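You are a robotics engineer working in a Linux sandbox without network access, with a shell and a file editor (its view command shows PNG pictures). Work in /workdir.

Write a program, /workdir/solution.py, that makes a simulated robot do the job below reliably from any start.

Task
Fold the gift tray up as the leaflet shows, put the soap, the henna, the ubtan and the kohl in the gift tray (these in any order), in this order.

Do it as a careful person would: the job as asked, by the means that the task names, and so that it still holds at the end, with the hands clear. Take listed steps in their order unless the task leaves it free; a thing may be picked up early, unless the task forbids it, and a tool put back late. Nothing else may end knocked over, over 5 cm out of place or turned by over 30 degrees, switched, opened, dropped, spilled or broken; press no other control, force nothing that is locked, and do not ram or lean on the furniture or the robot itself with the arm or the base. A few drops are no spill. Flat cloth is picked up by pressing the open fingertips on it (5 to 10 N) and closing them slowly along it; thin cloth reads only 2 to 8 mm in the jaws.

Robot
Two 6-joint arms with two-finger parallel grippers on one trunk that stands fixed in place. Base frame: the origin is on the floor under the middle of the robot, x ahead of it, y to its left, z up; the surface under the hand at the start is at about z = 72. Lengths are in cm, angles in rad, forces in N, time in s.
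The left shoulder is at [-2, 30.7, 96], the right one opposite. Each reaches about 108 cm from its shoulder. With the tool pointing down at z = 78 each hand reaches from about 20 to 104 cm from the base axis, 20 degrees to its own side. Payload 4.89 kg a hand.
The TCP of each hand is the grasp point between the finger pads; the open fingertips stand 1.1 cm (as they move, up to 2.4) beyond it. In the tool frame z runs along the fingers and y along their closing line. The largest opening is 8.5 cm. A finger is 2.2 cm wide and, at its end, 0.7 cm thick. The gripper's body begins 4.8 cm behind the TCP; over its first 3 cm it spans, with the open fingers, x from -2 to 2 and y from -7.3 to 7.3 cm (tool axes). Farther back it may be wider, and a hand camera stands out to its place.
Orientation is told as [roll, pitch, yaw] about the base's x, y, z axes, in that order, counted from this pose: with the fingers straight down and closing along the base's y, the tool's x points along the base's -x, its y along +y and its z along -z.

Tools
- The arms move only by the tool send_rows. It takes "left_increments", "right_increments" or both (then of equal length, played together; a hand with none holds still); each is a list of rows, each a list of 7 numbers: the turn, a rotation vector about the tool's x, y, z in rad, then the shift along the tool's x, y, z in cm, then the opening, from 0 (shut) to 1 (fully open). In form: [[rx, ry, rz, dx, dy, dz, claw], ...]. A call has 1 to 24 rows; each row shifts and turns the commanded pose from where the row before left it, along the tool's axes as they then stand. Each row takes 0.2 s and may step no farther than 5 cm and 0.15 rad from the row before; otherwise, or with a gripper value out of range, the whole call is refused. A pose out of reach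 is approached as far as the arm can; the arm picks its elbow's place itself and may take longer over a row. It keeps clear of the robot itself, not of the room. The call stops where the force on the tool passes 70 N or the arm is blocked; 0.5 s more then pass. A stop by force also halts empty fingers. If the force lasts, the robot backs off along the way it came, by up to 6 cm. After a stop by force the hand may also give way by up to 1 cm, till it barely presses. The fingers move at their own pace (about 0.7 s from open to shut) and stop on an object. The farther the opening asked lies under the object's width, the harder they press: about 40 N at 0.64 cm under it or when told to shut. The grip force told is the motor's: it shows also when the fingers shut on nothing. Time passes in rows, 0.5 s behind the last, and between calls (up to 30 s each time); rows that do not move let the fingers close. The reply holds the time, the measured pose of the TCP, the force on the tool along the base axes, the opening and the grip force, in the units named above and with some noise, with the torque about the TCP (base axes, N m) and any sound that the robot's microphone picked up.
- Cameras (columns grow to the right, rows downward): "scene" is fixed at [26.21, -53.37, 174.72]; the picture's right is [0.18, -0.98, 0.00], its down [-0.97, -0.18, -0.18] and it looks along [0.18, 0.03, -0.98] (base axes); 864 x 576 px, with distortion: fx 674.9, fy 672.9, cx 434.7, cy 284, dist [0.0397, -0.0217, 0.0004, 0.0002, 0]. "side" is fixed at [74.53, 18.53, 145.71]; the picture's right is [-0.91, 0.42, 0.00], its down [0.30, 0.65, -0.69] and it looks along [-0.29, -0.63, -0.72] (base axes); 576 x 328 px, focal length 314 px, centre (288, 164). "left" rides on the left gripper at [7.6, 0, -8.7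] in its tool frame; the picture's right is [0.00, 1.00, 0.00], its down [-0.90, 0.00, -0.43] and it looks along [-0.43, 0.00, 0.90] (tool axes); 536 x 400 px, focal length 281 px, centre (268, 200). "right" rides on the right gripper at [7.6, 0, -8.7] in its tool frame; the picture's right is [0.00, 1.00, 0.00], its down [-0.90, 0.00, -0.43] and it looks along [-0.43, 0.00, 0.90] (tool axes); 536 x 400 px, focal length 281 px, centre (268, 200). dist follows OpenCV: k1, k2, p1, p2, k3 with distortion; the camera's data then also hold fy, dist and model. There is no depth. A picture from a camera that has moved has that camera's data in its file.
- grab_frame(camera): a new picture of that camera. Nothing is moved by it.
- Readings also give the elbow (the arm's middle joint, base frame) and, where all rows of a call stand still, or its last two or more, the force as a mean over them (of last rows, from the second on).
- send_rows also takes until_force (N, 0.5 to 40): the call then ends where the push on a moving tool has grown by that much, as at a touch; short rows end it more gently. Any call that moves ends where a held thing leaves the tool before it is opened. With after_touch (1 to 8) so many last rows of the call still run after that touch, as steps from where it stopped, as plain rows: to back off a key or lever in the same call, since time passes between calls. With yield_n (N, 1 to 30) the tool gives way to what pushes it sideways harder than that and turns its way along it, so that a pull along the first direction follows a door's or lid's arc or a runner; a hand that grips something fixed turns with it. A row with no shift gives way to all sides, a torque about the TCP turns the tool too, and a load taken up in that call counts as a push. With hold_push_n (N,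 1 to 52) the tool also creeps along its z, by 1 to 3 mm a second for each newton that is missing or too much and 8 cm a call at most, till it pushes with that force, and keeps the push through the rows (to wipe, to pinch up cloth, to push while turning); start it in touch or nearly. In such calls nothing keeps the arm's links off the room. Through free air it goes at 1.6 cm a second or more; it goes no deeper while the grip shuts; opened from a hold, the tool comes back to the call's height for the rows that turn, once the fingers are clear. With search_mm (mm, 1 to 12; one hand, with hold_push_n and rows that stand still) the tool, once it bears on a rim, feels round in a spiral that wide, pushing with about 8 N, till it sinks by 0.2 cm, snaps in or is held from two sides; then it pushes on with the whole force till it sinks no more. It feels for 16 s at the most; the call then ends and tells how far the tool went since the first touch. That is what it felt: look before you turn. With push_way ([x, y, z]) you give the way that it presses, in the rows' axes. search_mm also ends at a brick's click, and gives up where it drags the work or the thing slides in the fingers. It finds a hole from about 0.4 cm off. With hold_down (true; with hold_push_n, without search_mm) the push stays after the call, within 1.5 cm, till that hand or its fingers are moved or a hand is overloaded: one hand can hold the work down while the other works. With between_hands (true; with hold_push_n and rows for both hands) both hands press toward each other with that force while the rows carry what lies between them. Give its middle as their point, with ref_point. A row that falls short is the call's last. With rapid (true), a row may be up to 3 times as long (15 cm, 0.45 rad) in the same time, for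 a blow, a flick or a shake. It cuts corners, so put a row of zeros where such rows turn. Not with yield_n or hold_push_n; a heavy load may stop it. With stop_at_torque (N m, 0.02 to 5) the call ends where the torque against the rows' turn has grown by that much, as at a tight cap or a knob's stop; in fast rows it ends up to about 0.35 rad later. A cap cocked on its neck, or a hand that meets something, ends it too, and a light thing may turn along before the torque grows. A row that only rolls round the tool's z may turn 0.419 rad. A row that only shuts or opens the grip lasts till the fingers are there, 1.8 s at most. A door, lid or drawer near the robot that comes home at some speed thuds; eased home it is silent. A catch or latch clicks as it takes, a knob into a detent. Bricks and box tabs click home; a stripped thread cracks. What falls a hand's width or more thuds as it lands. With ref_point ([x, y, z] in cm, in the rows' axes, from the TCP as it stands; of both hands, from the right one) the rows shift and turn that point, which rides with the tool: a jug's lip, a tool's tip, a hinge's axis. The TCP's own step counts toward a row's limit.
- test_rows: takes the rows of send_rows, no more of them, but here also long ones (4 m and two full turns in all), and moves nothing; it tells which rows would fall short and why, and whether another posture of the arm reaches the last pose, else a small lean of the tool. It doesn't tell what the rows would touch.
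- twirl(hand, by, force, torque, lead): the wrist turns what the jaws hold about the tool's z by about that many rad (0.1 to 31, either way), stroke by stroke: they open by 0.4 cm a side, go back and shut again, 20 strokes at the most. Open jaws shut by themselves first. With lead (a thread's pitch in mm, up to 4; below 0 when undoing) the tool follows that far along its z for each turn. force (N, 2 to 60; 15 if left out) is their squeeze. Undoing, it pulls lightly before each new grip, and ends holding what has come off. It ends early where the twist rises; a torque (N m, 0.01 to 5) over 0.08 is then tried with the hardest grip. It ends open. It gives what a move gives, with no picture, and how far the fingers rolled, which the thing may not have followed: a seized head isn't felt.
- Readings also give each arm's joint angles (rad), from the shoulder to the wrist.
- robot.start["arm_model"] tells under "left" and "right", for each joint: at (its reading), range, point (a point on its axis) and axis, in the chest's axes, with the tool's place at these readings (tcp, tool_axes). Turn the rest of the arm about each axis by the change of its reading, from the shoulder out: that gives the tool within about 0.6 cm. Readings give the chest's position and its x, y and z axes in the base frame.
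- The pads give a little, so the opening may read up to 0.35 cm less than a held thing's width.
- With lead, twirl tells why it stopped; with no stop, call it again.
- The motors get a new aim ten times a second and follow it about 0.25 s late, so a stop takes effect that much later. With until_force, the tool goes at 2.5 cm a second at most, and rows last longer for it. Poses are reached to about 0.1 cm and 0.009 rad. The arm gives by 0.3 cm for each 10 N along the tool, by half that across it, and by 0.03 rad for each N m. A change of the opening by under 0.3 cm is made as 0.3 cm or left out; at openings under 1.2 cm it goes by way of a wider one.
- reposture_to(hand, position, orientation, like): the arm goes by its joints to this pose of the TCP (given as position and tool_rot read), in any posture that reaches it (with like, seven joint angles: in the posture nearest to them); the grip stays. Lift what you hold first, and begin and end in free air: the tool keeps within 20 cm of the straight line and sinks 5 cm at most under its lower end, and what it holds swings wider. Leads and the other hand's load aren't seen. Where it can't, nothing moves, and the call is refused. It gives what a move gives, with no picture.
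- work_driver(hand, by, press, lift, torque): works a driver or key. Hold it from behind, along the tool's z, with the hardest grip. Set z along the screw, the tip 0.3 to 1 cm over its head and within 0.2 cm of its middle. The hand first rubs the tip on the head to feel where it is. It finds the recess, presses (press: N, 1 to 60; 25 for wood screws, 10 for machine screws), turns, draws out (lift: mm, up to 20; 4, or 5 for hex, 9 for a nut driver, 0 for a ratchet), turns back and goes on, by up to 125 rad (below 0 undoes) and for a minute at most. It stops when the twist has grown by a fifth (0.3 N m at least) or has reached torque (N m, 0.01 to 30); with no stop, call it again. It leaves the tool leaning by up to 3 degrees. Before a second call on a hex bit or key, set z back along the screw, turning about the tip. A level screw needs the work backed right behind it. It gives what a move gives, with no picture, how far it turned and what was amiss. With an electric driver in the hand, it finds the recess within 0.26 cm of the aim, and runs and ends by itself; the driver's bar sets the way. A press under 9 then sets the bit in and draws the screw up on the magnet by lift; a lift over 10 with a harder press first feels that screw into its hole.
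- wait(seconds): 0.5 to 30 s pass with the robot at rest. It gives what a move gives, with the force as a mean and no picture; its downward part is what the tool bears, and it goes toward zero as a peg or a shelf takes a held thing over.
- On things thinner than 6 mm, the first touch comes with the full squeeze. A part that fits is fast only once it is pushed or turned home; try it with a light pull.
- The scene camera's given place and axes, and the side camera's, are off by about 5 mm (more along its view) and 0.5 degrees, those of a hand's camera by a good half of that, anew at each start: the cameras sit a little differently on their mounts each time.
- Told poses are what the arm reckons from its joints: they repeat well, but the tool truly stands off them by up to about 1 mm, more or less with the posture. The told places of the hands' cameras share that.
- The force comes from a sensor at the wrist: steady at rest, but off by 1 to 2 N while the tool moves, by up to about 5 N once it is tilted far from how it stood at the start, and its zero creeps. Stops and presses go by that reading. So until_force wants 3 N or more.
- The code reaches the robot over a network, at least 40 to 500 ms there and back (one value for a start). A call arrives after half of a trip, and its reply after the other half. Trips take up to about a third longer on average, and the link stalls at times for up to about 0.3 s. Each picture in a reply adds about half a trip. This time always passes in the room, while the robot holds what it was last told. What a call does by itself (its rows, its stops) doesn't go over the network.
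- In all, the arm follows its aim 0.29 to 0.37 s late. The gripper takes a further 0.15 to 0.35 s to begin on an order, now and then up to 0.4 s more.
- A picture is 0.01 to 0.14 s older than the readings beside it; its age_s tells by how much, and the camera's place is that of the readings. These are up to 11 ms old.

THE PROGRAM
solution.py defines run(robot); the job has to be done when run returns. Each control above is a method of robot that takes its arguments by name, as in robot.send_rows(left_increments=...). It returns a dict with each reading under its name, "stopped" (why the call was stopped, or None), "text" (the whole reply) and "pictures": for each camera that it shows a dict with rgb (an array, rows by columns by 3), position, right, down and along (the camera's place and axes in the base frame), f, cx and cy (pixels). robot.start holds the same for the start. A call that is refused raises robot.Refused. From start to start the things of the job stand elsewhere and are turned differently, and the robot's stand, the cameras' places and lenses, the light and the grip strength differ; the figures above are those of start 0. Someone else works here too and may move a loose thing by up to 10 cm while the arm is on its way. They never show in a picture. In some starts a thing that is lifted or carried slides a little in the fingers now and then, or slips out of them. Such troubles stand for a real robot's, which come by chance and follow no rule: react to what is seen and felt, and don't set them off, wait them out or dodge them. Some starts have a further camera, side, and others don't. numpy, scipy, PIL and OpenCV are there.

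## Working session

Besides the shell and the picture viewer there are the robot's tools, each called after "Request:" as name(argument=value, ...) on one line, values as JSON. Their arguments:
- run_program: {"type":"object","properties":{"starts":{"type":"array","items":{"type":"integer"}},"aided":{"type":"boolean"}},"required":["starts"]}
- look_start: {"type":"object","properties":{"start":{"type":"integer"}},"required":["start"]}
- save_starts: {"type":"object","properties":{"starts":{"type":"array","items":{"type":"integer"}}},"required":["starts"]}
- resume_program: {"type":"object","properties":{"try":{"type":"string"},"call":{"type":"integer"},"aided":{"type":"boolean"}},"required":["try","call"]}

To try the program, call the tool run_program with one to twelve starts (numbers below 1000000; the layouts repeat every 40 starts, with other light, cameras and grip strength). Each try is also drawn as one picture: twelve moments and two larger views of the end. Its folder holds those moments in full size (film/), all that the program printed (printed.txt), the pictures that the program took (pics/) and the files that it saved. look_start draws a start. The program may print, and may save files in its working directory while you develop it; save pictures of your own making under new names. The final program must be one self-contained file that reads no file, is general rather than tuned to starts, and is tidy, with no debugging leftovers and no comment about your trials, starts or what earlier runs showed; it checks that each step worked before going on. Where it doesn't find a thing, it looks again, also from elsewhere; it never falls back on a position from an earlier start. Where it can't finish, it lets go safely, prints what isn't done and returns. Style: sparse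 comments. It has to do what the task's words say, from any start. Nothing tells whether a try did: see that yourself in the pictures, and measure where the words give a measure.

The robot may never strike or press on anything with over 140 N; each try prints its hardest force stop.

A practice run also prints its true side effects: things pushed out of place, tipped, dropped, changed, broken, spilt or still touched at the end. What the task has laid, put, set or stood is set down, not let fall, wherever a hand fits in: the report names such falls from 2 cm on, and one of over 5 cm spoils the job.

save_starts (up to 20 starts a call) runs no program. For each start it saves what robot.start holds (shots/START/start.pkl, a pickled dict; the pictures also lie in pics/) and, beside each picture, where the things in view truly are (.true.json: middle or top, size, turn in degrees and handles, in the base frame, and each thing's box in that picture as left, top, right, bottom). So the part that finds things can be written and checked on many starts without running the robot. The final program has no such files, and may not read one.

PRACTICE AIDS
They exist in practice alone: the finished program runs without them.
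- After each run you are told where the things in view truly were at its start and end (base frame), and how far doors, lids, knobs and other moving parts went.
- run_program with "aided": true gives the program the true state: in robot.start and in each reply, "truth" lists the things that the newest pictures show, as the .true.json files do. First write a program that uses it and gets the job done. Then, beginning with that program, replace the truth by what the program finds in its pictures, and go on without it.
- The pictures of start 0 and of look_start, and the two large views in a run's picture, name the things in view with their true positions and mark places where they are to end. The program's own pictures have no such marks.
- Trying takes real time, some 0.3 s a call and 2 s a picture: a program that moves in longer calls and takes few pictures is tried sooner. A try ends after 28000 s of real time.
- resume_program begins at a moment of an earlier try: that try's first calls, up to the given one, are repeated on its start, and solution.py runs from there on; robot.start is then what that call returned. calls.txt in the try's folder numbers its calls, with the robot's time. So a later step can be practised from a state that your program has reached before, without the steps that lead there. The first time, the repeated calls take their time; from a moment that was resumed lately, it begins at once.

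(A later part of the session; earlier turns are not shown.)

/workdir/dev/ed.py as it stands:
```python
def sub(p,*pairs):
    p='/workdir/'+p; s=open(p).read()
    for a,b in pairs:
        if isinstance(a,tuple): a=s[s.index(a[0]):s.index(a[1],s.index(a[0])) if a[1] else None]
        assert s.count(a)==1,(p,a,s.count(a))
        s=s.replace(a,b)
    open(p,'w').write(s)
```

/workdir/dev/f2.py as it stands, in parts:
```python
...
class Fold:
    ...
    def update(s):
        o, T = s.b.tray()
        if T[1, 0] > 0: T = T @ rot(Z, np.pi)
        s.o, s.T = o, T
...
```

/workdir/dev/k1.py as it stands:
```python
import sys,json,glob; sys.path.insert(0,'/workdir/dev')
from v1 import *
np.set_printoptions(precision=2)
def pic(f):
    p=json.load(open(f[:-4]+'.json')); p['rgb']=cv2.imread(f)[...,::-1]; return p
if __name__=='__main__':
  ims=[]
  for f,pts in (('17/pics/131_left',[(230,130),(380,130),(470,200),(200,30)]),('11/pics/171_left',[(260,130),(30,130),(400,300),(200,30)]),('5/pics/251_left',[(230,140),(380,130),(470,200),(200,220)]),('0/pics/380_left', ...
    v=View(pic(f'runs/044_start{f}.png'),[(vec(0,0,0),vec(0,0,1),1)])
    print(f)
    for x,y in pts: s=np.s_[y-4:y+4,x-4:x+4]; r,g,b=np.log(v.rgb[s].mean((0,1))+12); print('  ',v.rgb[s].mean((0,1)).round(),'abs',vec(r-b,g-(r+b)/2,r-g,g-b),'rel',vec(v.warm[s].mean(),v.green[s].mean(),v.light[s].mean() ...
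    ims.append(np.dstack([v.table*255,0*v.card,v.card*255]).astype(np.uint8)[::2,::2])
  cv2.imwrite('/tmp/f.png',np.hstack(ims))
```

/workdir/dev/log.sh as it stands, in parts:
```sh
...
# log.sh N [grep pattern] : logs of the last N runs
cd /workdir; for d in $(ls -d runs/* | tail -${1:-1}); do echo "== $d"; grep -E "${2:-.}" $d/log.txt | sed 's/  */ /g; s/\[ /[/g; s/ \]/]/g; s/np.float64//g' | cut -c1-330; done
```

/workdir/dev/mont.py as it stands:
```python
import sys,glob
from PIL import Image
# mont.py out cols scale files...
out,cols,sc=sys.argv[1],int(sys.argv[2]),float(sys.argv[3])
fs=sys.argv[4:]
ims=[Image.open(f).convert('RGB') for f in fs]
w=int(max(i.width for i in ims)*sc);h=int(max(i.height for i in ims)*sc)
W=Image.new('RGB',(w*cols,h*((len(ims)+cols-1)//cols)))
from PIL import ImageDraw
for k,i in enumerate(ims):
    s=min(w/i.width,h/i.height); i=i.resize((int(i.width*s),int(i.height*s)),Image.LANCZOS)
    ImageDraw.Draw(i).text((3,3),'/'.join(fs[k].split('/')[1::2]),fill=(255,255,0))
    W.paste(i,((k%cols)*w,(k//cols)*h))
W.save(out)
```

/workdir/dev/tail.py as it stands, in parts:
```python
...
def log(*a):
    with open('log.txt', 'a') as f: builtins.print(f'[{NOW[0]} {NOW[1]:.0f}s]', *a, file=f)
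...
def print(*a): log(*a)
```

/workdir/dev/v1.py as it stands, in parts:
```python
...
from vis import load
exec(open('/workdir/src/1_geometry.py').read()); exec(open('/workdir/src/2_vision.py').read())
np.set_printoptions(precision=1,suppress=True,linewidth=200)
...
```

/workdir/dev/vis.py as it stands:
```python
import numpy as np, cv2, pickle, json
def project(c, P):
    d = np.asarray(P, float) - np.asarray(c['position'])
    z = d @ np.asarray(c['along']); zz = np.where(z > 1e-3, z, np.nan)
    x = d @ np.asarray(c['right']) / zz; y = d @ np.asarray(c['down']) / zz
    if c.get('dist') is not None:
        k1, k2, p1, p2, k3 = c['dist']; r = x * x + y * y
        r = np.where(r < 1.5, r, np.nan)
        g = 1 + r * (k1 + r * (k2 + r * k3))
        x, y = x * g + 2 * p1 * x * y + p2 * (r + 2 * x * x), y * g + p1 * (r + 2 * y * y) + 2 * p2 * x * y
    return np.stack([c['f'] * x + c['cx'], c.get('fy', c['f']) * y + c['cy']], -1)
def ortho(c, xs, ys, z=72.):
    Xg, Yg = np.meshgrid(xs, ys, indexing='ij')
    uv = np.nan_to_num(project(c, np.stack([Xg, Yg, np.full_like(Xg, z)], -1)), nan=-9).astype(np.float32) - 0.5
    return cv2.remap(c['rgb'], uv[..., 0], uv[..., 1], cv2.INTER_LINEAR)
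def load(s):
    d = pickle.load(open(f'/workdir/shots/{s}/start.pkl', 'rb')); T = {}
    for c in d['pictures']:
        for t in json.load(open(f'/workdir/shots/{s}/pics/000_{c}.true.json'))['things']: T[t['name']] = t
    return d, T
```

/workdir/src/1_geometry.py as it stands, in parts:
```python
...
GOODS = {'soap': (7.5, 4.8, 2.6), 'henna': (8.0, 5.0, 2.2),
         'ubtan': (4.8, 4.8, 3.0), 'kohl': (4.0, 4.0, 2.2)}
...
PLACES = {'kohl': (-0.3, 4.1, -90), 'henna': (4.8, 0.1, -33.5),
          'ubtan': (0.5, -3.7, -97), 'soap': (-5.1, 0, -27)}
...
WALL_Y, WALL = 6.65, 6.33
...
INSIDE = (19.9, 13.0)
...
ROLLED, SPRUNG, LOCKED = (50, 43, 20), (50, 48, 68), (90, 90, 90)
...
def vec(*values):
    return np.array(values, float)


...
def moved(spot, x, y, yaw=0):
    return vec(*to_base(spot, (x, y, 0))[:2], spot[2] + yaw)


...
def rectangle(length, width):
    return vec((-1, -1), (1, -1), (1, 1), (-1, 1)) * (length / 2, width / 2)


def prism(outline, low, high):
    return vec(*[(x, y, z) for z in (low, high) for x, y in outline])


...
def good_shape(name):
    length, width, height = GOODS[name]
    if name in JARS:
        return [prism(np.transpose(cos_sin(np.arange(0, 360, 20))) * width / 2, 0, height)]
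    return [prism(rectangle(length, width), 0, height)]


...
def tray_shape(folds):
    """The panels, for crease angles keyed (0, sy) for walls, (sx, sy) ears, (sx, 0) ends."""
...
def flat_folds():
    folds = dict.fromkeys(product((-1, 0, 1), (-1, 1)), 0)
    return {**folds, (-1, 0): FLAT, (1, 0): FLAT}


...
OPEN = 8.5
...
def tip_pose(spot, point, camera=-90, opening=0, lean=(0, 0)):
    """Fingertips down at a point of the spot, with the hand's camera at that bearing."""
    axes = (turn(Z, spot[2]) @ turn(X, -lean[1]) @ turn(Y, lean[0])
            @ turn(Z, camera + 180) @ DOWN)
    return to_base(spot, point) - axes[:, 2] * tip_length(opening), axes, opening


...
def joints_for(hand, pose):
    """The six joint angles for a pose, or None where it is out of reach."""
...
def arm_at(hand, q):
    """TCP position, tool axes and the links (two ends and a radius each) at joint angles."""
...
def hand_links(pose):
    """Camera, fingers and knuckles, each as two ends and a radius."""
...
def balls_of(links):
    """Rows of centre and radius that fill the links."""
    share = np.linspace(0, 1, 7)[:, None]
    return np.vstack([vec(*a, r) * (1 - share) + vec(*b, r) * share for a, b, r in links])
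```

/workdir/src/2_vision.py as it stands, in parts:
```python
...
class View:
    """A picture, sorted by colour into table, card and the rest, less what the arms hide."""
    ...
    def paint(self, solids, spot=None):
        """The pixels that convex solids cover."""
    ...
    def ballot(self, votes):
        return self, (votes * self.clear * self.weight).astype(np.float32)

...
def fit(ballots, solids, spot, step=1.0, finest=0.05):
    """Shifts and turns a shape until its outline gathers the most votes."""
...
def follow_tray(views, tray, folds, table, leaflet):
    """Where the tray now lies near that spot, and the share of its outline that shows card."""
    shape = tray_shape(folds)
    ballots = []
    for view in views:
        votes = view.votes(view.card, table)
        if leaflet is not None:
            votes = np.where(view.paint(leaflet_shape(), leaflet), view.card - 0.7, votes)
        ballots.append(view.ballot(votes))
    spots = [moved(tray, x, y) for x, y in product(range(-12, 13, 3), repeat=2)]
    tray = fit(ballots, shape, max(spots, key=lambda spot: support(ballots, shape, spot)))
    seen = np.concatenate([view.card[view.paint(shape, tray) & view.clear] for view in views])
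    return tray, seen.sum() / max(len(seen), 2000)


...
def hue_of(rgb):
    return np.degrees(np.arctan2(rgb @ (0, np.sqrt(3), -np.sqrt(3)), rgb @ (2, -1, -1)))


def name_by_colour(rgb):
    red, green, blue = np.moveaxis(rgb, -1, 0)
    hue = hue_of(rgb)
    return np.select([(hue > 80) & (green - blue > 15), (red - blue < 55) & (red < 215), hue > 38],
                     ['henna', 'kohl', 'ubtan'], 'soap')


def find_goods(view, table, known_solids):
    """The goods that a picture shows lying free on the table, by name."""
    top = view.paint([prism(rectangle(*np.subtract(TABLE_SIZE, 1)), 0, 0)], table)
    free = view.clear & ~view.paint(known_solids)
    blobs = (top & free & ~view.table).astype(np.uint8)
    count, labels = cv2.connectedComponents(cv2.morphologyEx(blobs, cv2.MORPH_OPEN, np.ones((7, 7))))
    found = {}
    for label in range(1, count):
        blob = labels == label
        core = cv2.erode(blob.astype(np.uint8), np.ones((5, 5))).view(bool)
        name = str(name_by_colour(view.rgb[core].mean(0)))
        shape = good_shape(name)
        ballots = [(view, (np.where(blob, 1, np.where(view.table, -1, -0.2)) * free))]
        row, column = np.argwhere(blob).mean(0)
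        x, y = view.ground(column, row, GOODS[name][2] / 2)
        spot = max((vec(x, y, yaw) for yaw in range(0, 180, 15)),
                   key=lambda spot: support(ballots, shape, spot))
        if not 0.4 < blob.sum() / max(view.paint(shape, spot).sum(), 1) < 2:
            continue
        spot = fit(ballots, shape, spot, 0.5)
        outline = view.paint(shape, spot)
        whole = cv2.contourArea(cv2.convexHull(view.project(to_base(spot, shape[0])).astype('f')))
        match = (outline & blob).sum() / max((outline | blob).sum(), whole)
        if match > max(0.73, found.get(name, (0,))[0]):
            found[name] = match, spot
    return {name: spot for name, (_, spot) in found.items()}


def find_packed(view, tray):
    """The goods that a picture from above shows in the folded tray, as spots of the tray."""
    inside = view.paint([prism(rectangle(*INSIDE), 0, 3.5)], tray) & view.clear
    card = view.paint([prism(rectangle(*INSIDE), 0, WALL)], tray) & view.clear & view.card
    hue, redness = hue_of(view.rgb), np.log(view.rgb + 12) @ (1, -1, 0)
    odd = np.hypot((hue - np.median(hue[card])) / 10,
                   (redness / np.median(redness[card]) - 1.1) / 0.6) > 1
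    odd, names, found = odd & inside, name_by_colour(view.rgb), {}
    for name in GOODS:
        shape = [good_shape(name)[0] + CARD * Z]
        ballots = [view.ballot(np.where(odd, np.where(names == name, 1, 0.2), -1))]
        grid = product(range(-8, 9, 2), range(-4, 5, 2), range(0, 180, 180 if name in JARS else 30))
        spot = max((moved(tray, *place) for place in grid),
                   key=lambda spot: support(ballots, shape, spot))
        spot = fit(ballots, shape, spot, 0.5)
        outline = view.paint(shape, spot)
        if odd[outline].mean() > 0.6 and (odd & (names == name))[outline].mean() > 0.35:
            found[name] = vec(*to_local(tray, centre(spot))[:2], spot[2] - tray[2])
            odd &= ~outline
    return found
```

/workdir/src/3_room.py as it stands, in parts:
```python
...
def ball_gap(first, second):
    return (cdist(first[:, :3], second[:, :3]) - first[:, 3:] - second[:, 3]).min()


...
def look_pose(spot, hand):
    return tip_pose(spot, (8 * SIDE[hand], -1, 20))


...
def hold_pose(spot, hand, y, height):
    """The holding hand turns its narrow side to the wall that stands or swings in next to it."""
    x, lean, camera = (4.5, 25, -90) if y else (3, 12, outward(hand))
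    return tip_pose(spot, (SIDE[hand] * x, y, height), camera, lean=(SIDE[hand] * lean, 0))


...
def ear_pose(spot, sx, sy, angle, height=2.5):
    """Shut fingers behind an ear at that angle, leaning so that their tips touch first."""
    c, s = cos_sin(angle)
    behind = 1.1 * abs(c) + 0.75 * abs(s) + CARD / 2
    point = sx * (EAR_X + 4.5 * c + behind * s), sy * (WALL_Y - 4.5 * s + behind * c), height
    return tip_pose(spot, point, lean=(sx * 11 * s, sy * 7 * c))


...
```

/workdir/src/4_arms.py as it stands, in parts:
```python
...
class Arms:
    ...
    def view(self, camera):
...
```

```bash
cd /workdir && c(){ sed 's/  */ /g; s/np.float64//g' | cut -c1-170; }; echo == 48; head -12 runs/045_start48/log.txt | c; grep -c slid runs/045_start48/log.txt; for s in 42 44 50 52 53; do echo == $s; grep -E "STOPPED|None|thud|close|Trouble|drew" runs/045_start$s/log.txt | c; done; cat dev/p3.py
```

```text
== 48
[13 12s] station ('walls', 'right') ([3.3, -16.4, 10.1], [4.0, -17.0, 30.0]) ease 1.00 goods husk
[20 30s] track moved 3.5 err [-0.2, 0.1, 0.2]
[20 30s] slid to [3.7, -17.1, 12.7]
[27 44s] track moved 3.3 err [-0.2, 0.2, 0.1]
[27 44s] slid to [4.0, -17.4, 13.6]
[29 46s] track moved 0.1 err [-0.3, 0.1, 0.1]
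[34 58s] track moved 3.3 err [-0.1, 0.1, 0.4]
[34 58s] slid to [4.2, -17.5, 13.9]
[41 72s] track moved 3.2 err [-0.2, 0.3, -0.2]
[41 72s] slid to [4.1, -17.7, 14.4]
[48 86s] track moved 3.2 err [-0.2, 0.2, -0.2]
[48 86s] slid to [4.2, -17.7, 14.4]
96
== 42
[276 713s] close False [-0.1 0.1 0.3] was off [0.0, -0.1, 0.2]
[294 751s] close False [-0. -0.2 0. ] was off [0.0, 0.0, 0.2]
[311 788s] close False [-0. 0.3 -0.3] was off [0.1, -0.1, 0.5]
[327 818s] close True [-0.1 0. -1.3] was off [0.1, 0.1, 0.2]
== 44
[23 47s] STOPPED in take_station ['take_station1068', 'put_by1168', 'travel877', 'move843'] stopped in row 4 (left hand): the held thing left the tool; the commanded pose
[54 117s] STOPPED in pick ['pick1135', 'move843'] stopped in row 5 (left hand): the held thing left the tool; the commanded pose is now the measured one
[106 239s] STOPPED in set_down ['set_down1150'] the thing slipped out of the fingers
[326 815s] close False [-0.2 0.2 -0.3] was off [0.2, -0.0, 0.3]
[328 819s] STOPPED in put_in ['put_in1464'] something is in the way
[355 870s] close False [-0.2 -0. 0. ] was off [0.2, 0.1, -0.1]
[381 916s] STOPPED in pick ['pick1109'] the kohl was not found
[409 962s] STOPPED in pick ['pick1109'] the kohl was not found
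[437 1008s] STOPPED in pick ['pick1109'] the kohl was not found
[465 1054s] STOPPED in pick ['pick1109'] the kohl was not found
[467 1056s] Trouble: the kohl did not go into the tray
[486 1098s] close False [-0. -0.3 0. ] was off [0.2, 0.2, 0.3]
[504 1133s] close False [-0.2 0.3 0. ] was off [0.2, -0.1, -0.1]
[520 1163s] close True [-0.1 -0.1 -1. ] was off [0.1, 0.2, -0.1]
[547 1208s] STOPPED in pick ['pick1109'] the kohl was not found
[562 1222s] Trouble: the gift tray was not found
[576 1238s] Trouble: the gift tray was not found
[590 1254s] Trouble: the gift tray was not found
[604 1271s] Trouble: the gift tray was not found
== 50
[148 321s] STOPPED in take_station ['take_station1074'] the tray did not come to its place
[207 463s] prise left None
[386 938s] close False [-0.1 0. 0. ] was off [0.1, 0.1, 0.2]
[411 980s] STOPPED in pick ['pick1109'] the kohl was not found
[439 1024s] STOPPED in pick ['pick1109'] the kohl was not found
[467 1066s] STOPPED in pick ['pick1109'] the kohl was not found
[495 1108s] STOPPED in pick ['pick1109'] the kohl was not found
[523 1150s] STOPPED in pick ['pick1109'] the kohl was not found
[525 1152s] Trouble: the kohl did not go into the tray
[543 1186s] close False [ 0.1 -0.1 0. ] was off [0.1, 0.0, 0.2]
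[559 1216s] close False [-0.1 0. 0. ] was off [0.1, 0.1, 0.2]
[576 1249s] close True [0.1 0.5 0. ] was off [0.1, -0.1, 0.6]
== 52
[106 256s] prise left None
[286 726s] close False [-0.2 0.1 -0.3] was off [0.1, -0.0, 0.3]
[312 774s] STOPPED in pick ['pick1109'] the kohl was not found
[340 822s] STOPPED in pick ['pick1109'] the kohl was not found
[368 873s] STOPPED in pick ['pick1109'] the kohl was not found
[396 920s] STOPPED in pick ['pick1109'] the kohl was not found
[424 968s] STOPPED in pick ['pick1109'] the kohl was not found
[426 970s] Trouble: the kohl did not go into the tray
[445 1011s] close False [ 0.1 -0.1 0. ] was off [0.1, -0.0, -0.0]
[463 1051s] close False [-0. 0.2 -0.3] was off [0.1, 0.1, 0.3]
[481 1085s] close True [-0.1 0.2 -1. ] was off [0.2, 0.1, 0.3]
== 53
[96 210s] STOPPED in turn_ear ['turn_ear1355', 'travel882'] there is no free way
[253 605s] close False [-0. 0. 0.] was off [0.1, 0.0, -0.7]
[274 641s] close False [ 0.2 -0.2 0.3] was off [0.0, 0.1, -0.7]
[291 675s] close False [-0.1 0.1 -0.3] was off [0.1, -0.0, -0.3]
[308 710s] close True [-0.2 0.2 -0.3] was off [0.1, -0.0, -0.3]
import sys,pickle,time
for f in ('1_geometry','3_room'): exec(open(f'/workdir/src/{f}.py').read())
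np.set_printoptions(precision=0,suppress=True,linewidth=200)
LAY=pickle.load(open('/workdir/dev/layouts.pkl','rb'))
for s in map(int,sys.argv[1:]):
    r=Room(); r.table,r.tray,r.leaflet,r.goods=LAY[s]; t0=time.time()
    msg=' '.join(f"{n[0]}:{g[0][1][0]}{g[0][0]:.1f}" if g else n.upper() for n,p in r.goods.items() for g in [r.grips(n,p)])
    def go(stages):
        global msg
        spot,stage,ease=r.best_station(stages); way=r.in_the_way(r.route(spot),stage)
        msg+=f" | {stage[0][0]}{stage[1][0]} {ease:.1f} "+('stay' if spot is r.tray else '%.0f %.0f %.0f'%(*to_local(r.table,centre(spot))[:2],spot[2]-r.table[2]))+' '+''.join(n[0] for n in way)
        for n in way: del r.goods[n]
        r.tray=spot; return stage[1]
    try:
        h=go([('walls',h) for h in SIDE]); r.folds[0,-1]=r.folds[0,1]=85
        for g in (h,OTHER[h]): go([('end',g)]); k=SIDE[g]; r.folds[k,-1]=r.folds[k,1]=85
        r.folds[k,0]=LOCKED; go([('end',h)]); r.folds[-k,0]=LOCKED
        go([('pack',h)])
    except Unfinished: msg+=' FAIL'
    print(s,msg,round(time.time()-t0),'s')
```

```bash
cd /workdir && cat dev/mv.sh; m(){ dev/mv.sh 045_start44 $1 $2 | sed 's/ oF.*\]//' | cut -c1-150; }; m 20 24; m 52 55; m 99 107; m 321 336; grep -E "SOUND|picked|set " runs/045_start44/log.txt | head -20 | cut -c1-100
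```

```text
#!/bin/bash
# mv.sh RUN from to
awk -v a=$2 -v b=$3 '$1>=a && $1<=b' /workdir/runs/$1/moves.txt | sed 's/  */ /g; s/\[ /[/g; s/ \]/]/g' | cut -c1-${4:-140}
20 pick 1130 l tip [-28.49 1.03 0.69] F [-0.1 -0.4 0.3] w 6.83 0.1 
21 set_opening 849 l tip [-28.49 1.03 0.25] F [-0.1 -0.5 0.9] w 4.79 18.6 
22 pick 1135 l tip [-28.51 1.02 8.72] F [0.4 -0.4 -1.] w 4.79 18.2 
23 travel 877 l tip [-33.11 12.93 9.56] F [-0.3 -0.1 0.] w 4.44 0.0 stopped in row 4 (left hand): the held thing left the to
24 back_off 1036 l tip [-33.11 12.94 14.78] F [-0.7 -0.3 -0.7] w 4.44 0.1 
52 pick 1130 l tip [-29.84 5.47 0.71] F [0.2 0.1 0.] w 6.83 0.1 
53 set_opening 849 l tip [-29.84 5.47 0.27] F [-0.6 -0.2 0.7] w 4.79 17.8 
54 pick 1135 l tip [-29.76 5.43 8.66] F [-0.3 -0.2 -0.7] w 4.4 0.1 stopped in row 5 (left hand): the held thing left the too
55 back_off 1036 l tip [-29.79 5.43 14.77] F [0.5 -0.2 -0.8] w 4.4 0.0 
99 pick 1129 l tip [-4.72 18.02 4.53] F [-0.1 -0.2 -0.4] w 6.83 0.1 
100 pick 1130 l tip [-4.71 18.03 0.76] F [0.2 0.1 -1.] w 6.83 0.1 
101 set_opening 849 l tip [-4.71 18.04 0.32] F [-0.3 -0.1 -0.5] w 4.79 17.2 
102 pick 1135 l tip [-4.71 18. 8.75] F [0. 0. -0.9] w 4.79 17.6 
103 travel 877 l tip [-11.33 27.76 11.56] F [0.8 -0.8 -0.8] w 4.79 17.5 
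105 travel 877 l tip [-11.32 27.77 9.13] F [0. -1.1 -0.5] w 4.79 18.0 
106 set_down 1147 l tip [-11.29 27.8 2.95] F [0.6 0.2 1.6] w 4.4 0.2 stopped in row 17 (left hand): the held thing left the 
107 back_off 1036 l tip [-11.32 27.75 14.77] F [-0.2 -0.3 -1.2] w 4.4 0.1 
321 pick 1129 r tip [65.28 -27.98 4.36] F [0.1 0.2 -0.5] w 6.04 0.0 
322 pick 1130 r tip [65.27 -28. 0.52] F [-0. -0.1 0.] w 6.04 0.1 
323 set_opening 849 r tip [65.26 -28. 0.17] F [-0.1 -0.1 0.1] w 4.0 17.4 
324 pick 1135 r tip [65.3 -28.02 8.64] F [0.2 0.3 -0.2] w 4.0 17.4 
325 travel 877 r tip [-0.27 4.25 9.05] F [0.2 0.3 -0.4] w 4.0 17.4 
327 set_down 1147 r tip [-0.28 4.3 6.56] F [0.1 0.4 -0.2] w 4.0 17.7 stopped in row 9 (right hand): the force on the tool ch
328 set_down 1154 r tip [-0.22 4.23 8.72] F [0.4 0.3 -0.7] w 4.0 17.3 
329 back_off 1036 l tip [-47.19 6.39 31.98] F [-0.3 -0.1 0.] w 8.48 0.1 
330 back_off 1036 r tip [-0.31 4.27 14.78] F [0.6 0.4 -0.4] w 4.0 17.0 
331 travel 877 r tip [36.41 -1.8 11.7] F [0.1 0.5 -0.4] w 4.0 17.3 
333 travel 877 r tip [36.51 -1.77 9.21] F [0.7 0.3 -0.1] w 4.0 17.3 
334 set_down 1147 r tip [36.52 -1.75 1.72] F [0.6 0.2 -0.1] w 4.0 17.5 
335 set_down 1148 r tip [36.54 -1.75 0.38] F [-0.1 0.5 -0.1] w 4.0 17.5 
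336 set_opening 849 r tip [36.53 -1.76 0.45] F [0.3 0.4 0.1] w 4.56 0.1 
[22 46s] picked soap left 4.79 18.2
[38 84s] picked henna right 5.0 17.8
[45 100s] set True [  47.9   16.2 -100.8] 0
[70 155s] picked soap left 4.79 18.3
[77 171s] set True [ -50.5   34.8 -100.7] 0
[102 231s] picked ubtan left 4.79 17.6
[249 636s] SOUND heard: click, click
[295 754s] SOUND heard: click, click
[324 810s] picked kohl right 4.0 17.4
[328 819s] set False [ -0.3   4.1 -90. ] 0.3
[337 838s] set True [  36.5   -1.8 -100.2] 0
[353 867s] picked kohl right 4.0 17.7
[359 882s] set True [ -0.3   4.1 -90. ] 0.3
[483 1088s] picked henna right 5.0 18.4
[490 1107s] set True [  4.8   0.1 -33.5] 0.3
[502 1130s] picked ubtan left 4.76 17.1
[508 1144s] set True [  0.5  -3.7 -97. ] 0.3
[518 1159s] picked soap left 4.85 17.6
[527 1180s] set True [ -5.1   0.  -27. ] 0.3
```

```bash
cd /workdir && P=runs/045_start44/pics; ls $P | grep png | sort -n | awk -F_ '($1>=20&&$1<=35)||($1>=54&&$1<=62)||($1>=100&&$1<=112)||($1>=318&&$1<=366)' | tr '\n' ' '; echo; ls runs/045_start50/pics | grep png | sort -n | awk -F_ '($1>=386&&$1<=396)' | tr '\n' ' ';  ls runs/045_start52/pics | grep png | sort -n | awk -F_ '($1>=286&&$1<=298)' | tr '\n' ' '
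```

```text
021_left.png 034_right.png 035_scene.png 060_left.png 062_left.png 106_right.png 110_left.png 348_left.png 354_left.png 355_scene.png 356_side.png 359_right.png 361_right.png 363_right.png 
```

```bash
cd /workdir
cat > dev/k6.py <<'E'
from k1 import *
def insp(run):
    return [f for f in sorted(glob.glob(f'/workdir/runs/{run}/pics/*.png'),key=lambda f:int(f.split('/')[-1].split('_')[0])) if abs(json.load(open(f[:-4]+'.json'))['position'][2]-100.8)<0.35]
if __name__=='__main__':
    print(' '.join(insp(r)[int(i)] for r,i in zip(sys.argv[1::2],sys.argv[2::2])))
E
cd dev; F=$(python k6.py 045_start44 2 045_start50 1 045_start52 1); cd ..; echo $F; python dev/mont.py /tmp/m.png 3 0.8 $F
```

```text
/workdir/runs/045_start44/pics/406_right.png /workdir/runs/045_start50/pics/440_right.png /workdir/runs/045_start52/pics/336_right.png
```

View /tmp/m.png

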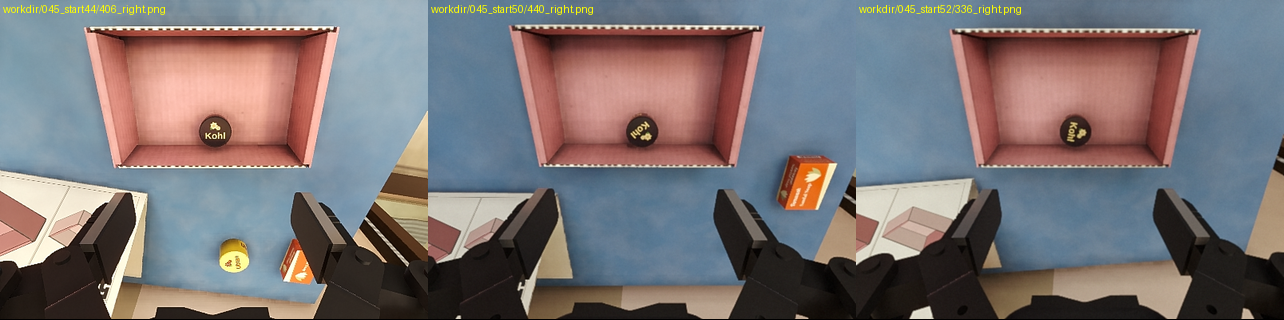

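```bash
cd /workdir && cat > /tmp/e.py <<'E'
import sys; sys.path.insert(0,'/workdir/dev')
from ed import sub
sub('src/2_vision.py',
(("    hue, redness = hue_of","    for name in GOODS:\n        shape = [good"),'''    tones = np.dstack([hue_of(view.rgb), np.log(view.rgb + 12) @ (1, -1, 0), view.rgb @ (1, -1, 0)])
    usual = np.median(tones[card], 0)
    hue, (_, redness, richness) = tones[..., 0] - usual[0], (tones / usual).transpose(2, 0, 1)
    odd = inside & ((np.hypot(hue / 10, (redness - 1.1) / 0.6) > 1) | (richness < 0.45))
    names, found = name_by_colour(view.rgb), {}
'''),
('''        spot = fit(ballots, shape, spot, 0.5)
        outline = view.paint(shape, spot)
        if odd''','''        if odd[view.paint(shape, spot)].mean() > 0.3:
            spot = fit(ballots, shape, spot, 0.5)
        outline = view.paint(shape, spot)
        if DEBUG: DEBUG(name, odd, names, outline)
        if odd'''))
E
python /tmp/e.py
cat > dev/k3.py <<'E'
from k1 import *
import v1
F={k:90 for k in flat_folds()}; F.update({(-1,0):LOCKED,(1,0):LOCKED,(0,1):88,(0,-1):88})
L=[];ims=[]
def dbg(name,odd,names,outline):
    L.append('%s %.2f %.2f'%(name[0],odd[outline].mean(),(odd&(names==name))[outline].mean()))
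    if name=='soap':
        im=np.zeros(odd.shape+(3,),np.uint8)
        for n,c in zip(GOODS,((0,100,255),(0,255,0),(0,255,255),(255,100,100))): im[odd&(names==n)]=c
        ims.append(im[0:210:2,110:430:2])
v1.DEBUG=dbg
for run in sys.argv[1:]:
  last=None
  for f in sorted(glob.glob(f'/workdir/runs/{run}/pics/*.png'),key=lambda f:int(f.split('/')[-1].split('_')[0])):
    p=json.load(open(f[:-4]+'.json')); old=run[:3]=='044'
    if abs(p['position'][2]-(99.8 if old else 100.8))>0.3 or int(f.split('/')[-1].split('_')[0])<240: continue
    p=pic(f); v=View(p,[(vec(0,0,0),vec(0,0,1),1)])
    yaw=np.degrees(np.arctan2(-p['right'][1],-p['right'][0])); tray=moved(vec(*p['position'][:2],yaw),0,3.6 if old else 5.1)
    tray=fit([v.ballot(v.card-0.5)],tray_shape(F),tray); L.clear()
    r=find_packed(v,tray); key=''.join(n[0] for n in r)
    if key==last: ims.pop(); continue
    last=key; print(f[23:-4].replace('/pics',''),key or '-',' | '.join(L))
ims+=[ims[0]*0]*(-len(ims)%9)
cv2.imwrite('/tmp/f.png',np.vstack([np.hstack(ims[i:i+9]) for i in range(0,len(ims),9)]))
E
cd dev; python k3.py 044_start0 044_start22 045_start42 045_start44 045_start50 045_start52 045_start53
```

```text
0/325_right k s 0.34 0.00 | h 0.30 0.00 | u 0.60 0.11 | k 0.89 0.72
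0/343_right hk s 1.00 0.03 | h 1.00 0.84 | u 0.64 0.11 | k 0.91 0.75
0/362_left huk s 1.00 0.00 | h 0.99 0.80 | u 1.00 0.88 | k 0.90 0.77
0/380_left shuk s 0.97 0.78 | h 0.99 0.81 | u 1.00 0.88 | k 0.87 0.72
22/296_right k s 0.33 0.00 | h 0.29 0.00 | u 0.58 0.06 | k 0.86 0.78
22/324_right hk s 1.00 0.00 | h 1.00 0.73 | u 0.61 0.05 | k 0.90 0.82
22/347_left huk s 1.00 0.01 | h 1.00 0.80 | u 1.00 0.83 | k 0.93 0.79
22/367_right shuk s 0.97 0.62 | h 0.99 0.72 | u 1.00 0.85 | k 0.91 0.82
42/308_right - s 0.00 0.00 | h 0.00 0.00 | u 0.00 0.00 | k 0.00 0.00
42/328_right k s 0.30 0.00 | h 0.28 0.00 | u 0.55 0.10 | k 0.82 0.67
42/346_right hk s 1.00 0.04 | h 1.00 0.78 | u 0.59 0.11 | k 0.87 0.70
42/364_left huk s 1.00 0.02 | h 1.00 0.83 | u 1.00 0.93 | k 0.89 0.74
42/384_left shuk s 0.98 0.82 | h 1.00 0.83 | u 1.00 0.94 | k 0.89 0.73
44/359_right - s 0.22 0.20 | h 0.22 0.00 | u 0.25 0.00 | k 0.18 0.02
44/537_right hk s 1.00 0.05 | h 1.00 0.78 | u 0.42 0.10 | k 0.61 0.39
44/555_left huk s 0.93 0.09 | h 0.99 0.80 | u 1.00 0.91 | k 0.80 0.64
44/575_left shuk s 0.97 0.82 | h 1.00 0.80 | u 1.00 0.87 | k 0.79 0.63
50/424_right - s 0.13 0.12 | h 0.13 0.00 | u 0.12 0.00 | k 0.08 0.03
50/440_right k s 0.28 0.00 | h 0.27 0.00 | u 0.53 0.12 | k 0.79 0.61
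50/597_right hk s 1.00 0.05 | h 1.00 0.79 | u 0.54 0.11 | k 0.81 0.64
50/614_right huk s 0.92 0.06 | h 0.99 0.79 | u 1.00 0.91 | k 0.81 0.64
50/634_left shuk s 0.99 0.80 | h 0.99 0.85 | u 1.00 0.91 | k 0.92 0.82
52/318_right - s 0.08 0.08 | h 0.08 0.00 | u 0.13 0.00 | k 0.09 0.01
52/336_right k s 0.27 0.00 | h 0.25 0.00 | u 0.50 0.12 | k 0.74 0.57
52/494_right hk s 0.99 0.05 | h 0.99 0.74 | u 0.53 0.13 | k 0.79 0.60
52/514_right huk s 0.99 0.03 | h 0.98 0.74 | u 1.00 0.89 | k 0.80 0.62
52/535_left shuk s 0.97 0.80 | h 0.99 0.80 | u 0.99 0.92 | k 0.85 0.69
53/285_right - s 0.14 0.09 | h 0.11 0.00 | u 0.09 0.00 | k 0.04 0.04
53/302_right k s 0.33 0.00 | h 0.28 0.00 | u 0.56 0.11 | k 0.84 0.67
53/324_right hk s 1.00 0.02 | h 1.00 0.78 | u 0.62 0.10 | k 0.90 0.75
53/342_left huk s 0.99 0.02 | h 0.99 0.79 | u 1.00 0.87 | k 0.85 0.70
53/364_right shuk s 0.94 0.72 | h 0.99 0.78 | u 1.00 0.94 | k 0.90 0.71
```

View /tmp/f.png

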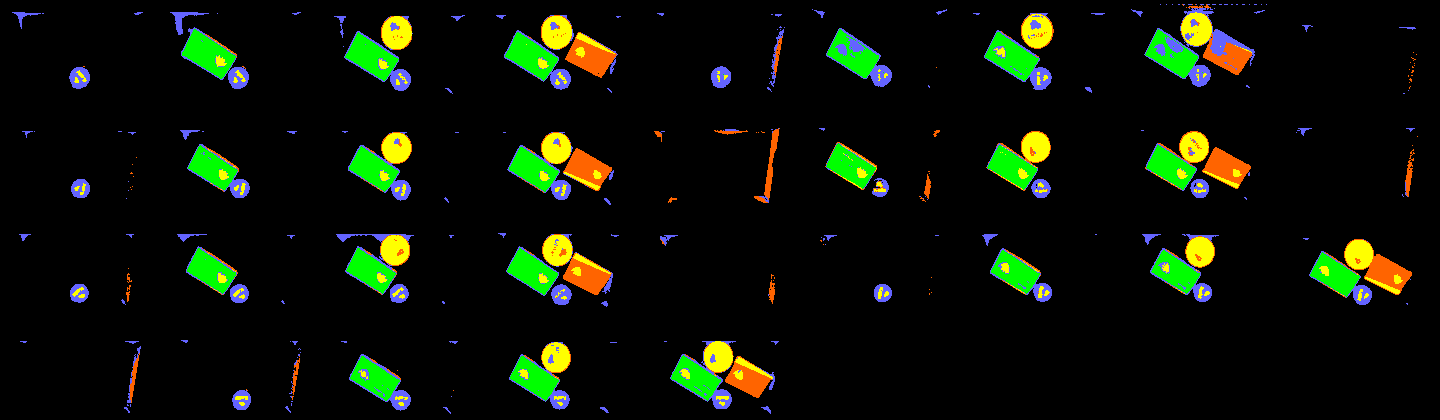

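```bash
cd /workdir/dev && cat > k7.py <<'E'
from k1 import *
F={k:90 for k in flat_folds()}; F.update({(-1,0):LOCKED,(1,0):LOCKED,(0,1):88,(0,-1):88})
for f in ('044_start0/325_right','044_start0/343_right','044_start22/296_right','045_start42/328_right','045_start44/406_right','045_start44/537_right','045_start50/440_right','045_start52/336_right','045_start53/302_right'):
    p=pic('/workdir/runs/'+f.replace('/','/pics/')+'.png'); v=View(p,[(vec(0,0,0),vec(0,0,1),1)])
    yaw=np.degrees(np.arctan2(-p['right'][1],-p['right'][0])); tray=moved(vec(*p['position'][:2],yaw),0,3.6 if f[2]=='4' else 5.1)
    tray=fit([v.ballot(v.card-0.5)],tray_shape(F),tray)
    card=v.paint([prism(rectangle(*INSIDE),0,WALL)],tray)&v.card
    k=v.paint([good_shape('kohl')[0]*(.75,.75,0)+2.5*Z],moved(tray,*PLACES['kohl'])); k&=v.rgb[...,1]<np.percentile(v.rgb[...,1][k],50)
    cs=[v.paint(good_shape('kohl'),moved(tray,x,y)) for x in(-7.8,7.8) for y in(-4.4,4.4)]
    c=min(cs,key=lambda c:v.rgb[c].mean())
    print(f[9:],'card',np.median(v.rgb[card],0).round(),'kohl',np.median(v.rgb[k],0).round(),'corner',np.median(v.rgb[c],0).round())
E
python k7.py
```

```text
0/325_right card [161.  94.  90.] kohl [62. 50. 41.] corner [109.  58.  56.]
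0/343_right card [146.  81.  76.] kohl [63. 50. 41.] corner [78. 44. 43.]
22/296_right card [135.  82.  81.] kohl [43. 37. 32.] corner [116.  72.  73.]
42/328_right card [143.  84.  72.] kohl [49. 36. 28.] corner [104.  56.  51.]
44/406_right card [204. 131. 116.] kohl [67. 41. 33.] corner [169.  99.  87.]
44/537_right card [180. 111.  96.] kohl [66. 40. 32.] corner [140.  91.  72.]
50/440_right card [166. 102.  93.] kohl [46. 28. 26.] corner [129.  72.  68.]
52/336_right card [158.  96.  87.] kohl [45. 28. 24.] corner [129.  72.  66.]
53/302_right card [144.  87.  77.] kohl [52. 39. 28.] corner [117.  69.  65.]
```

```bash
cd /workdir && cat > /tmp/e.py <<'E'
import sys; sys.path.insert(0,'/workdir/dev')
from ed import sub
sub('src/2_vision.py',("richness < 0.45","richness < 0.55"),("        if DEBUG: DEBUG(name, odd, names, outline)\n",""),("[outline].mean() > 0.35","[outline].mean() > 0.3"),
('''    seen = np.concatenate([view.card[view.paint(shape, tray) & view.clear] for view in views])
''','''    folded = folds[-1, 0] == folds[1, 0] == LOCKED
    seen = np.concatenate([(~view.table if folded else view.card)[view.paint(shape, tray) & view.clear]
                           for view in views])
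'''),("the share of its outline that shows card","the share of its outline that it fills"))
E
python /tmp/e.py
cat > dev/a1.py <<'E'
import sys,pickle,time
for f in ('1_geometry','3_room'): exec(open(f'/workdir/src/{f}.py').read())
np.set_printoptions(precision=1,suppress=True,linewidth=200)
N='sh ua el fa w1 w2 tool cam f1 k1 k2 f1 k1 k2'.split()
def links(h,p): return arm_at(h,joints_for(h,p))[2]+hand_links(p)
def worst(h,p,g,q):
    A,B=links(h,p),links(g,q)
    d,i,j=min((ball_gap(balls_of([a]),balls_of([b])),i,j) for i,a in enumerate(A) for j,b in enumerate(B))
    return '%.1f %s-%s'%(d,N[i],N[j])
if __name__=='__main__':
  for s,t in ((45,(52.5,-39.8,-64)),(46,(71.7,-24.2,-38)),(47,(52.7,-36.6,-57)),(57,(49.6,-32.8,-47)),(53,(59.5,-19.4,-51))):
    t=vec(*t); H=hold_pose(t,'right',0,0)
    print(s,[worst('left',p,'right',H) for p in (look_pose(t,'left'),ear_pose(t,-1,-1,-45,10),ear_pose(t,-1,-1,150),ear_pose(t,-1,1,150),tip_pose(t,(-8,0,7),180),tip_pose(t,(-8.5,0,5),-90,5.5))])
  t=vec(43.3,-38.7,-78)
  for sy in (-1,1):
    H=hold_pose(t,'right',-1.8*sy,0)
    print([worst('left',p,'right',H) for p in (look_pose(t,'left'),tip_pose(t,(-3.5,sy*9.7,10),180,OPEN),tip_pose(t,(-3.5,sy*9.7,0),180,OPEN),tip_pose(t,(-5,sy*3,3)))])
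E
python dev/a1.py
```

```text
45 ['0.6 k1-w1', '1.0 w2-ua', '2.6 w2-w2', '2.9 w2-w2', '1.7 tool-w2', '2.1 w2-w2']
46 ['-0.3 k1-w2', '2.1 tool-w2', '1.7 w2-w2', '2.0 w2-w2', '0.8 tool-w2', '1.2 tool-w2']
47 ['0.2 k1-w1', '1.4 w2-ua', '2.1 w2-w2', '2.5 w2-w2', '1.3 tool-w2', '1.7 tool-w2']
57 ['-0.8 k1-w2', '0.4 w2-ua', '1.2 w2-w2', '1.5 w2-w2', '0.3 tool-w2', '0.7 tool-w2']
53 ['2.4 k1-w2', '3.2 tool-w2', '3.5 k1-tool', '3.5 k1-tool', '3.8 tool-w1', '2.8 k1-tool']
['5.5 cam-ua', '-0.7 w1-ua', '1.7 w2-ua', '3.2 k1-k1']
['5.6 cam-ua', '7.2 k1-k1', '6.1 k1-k1', '3.2 k1-k1']
```

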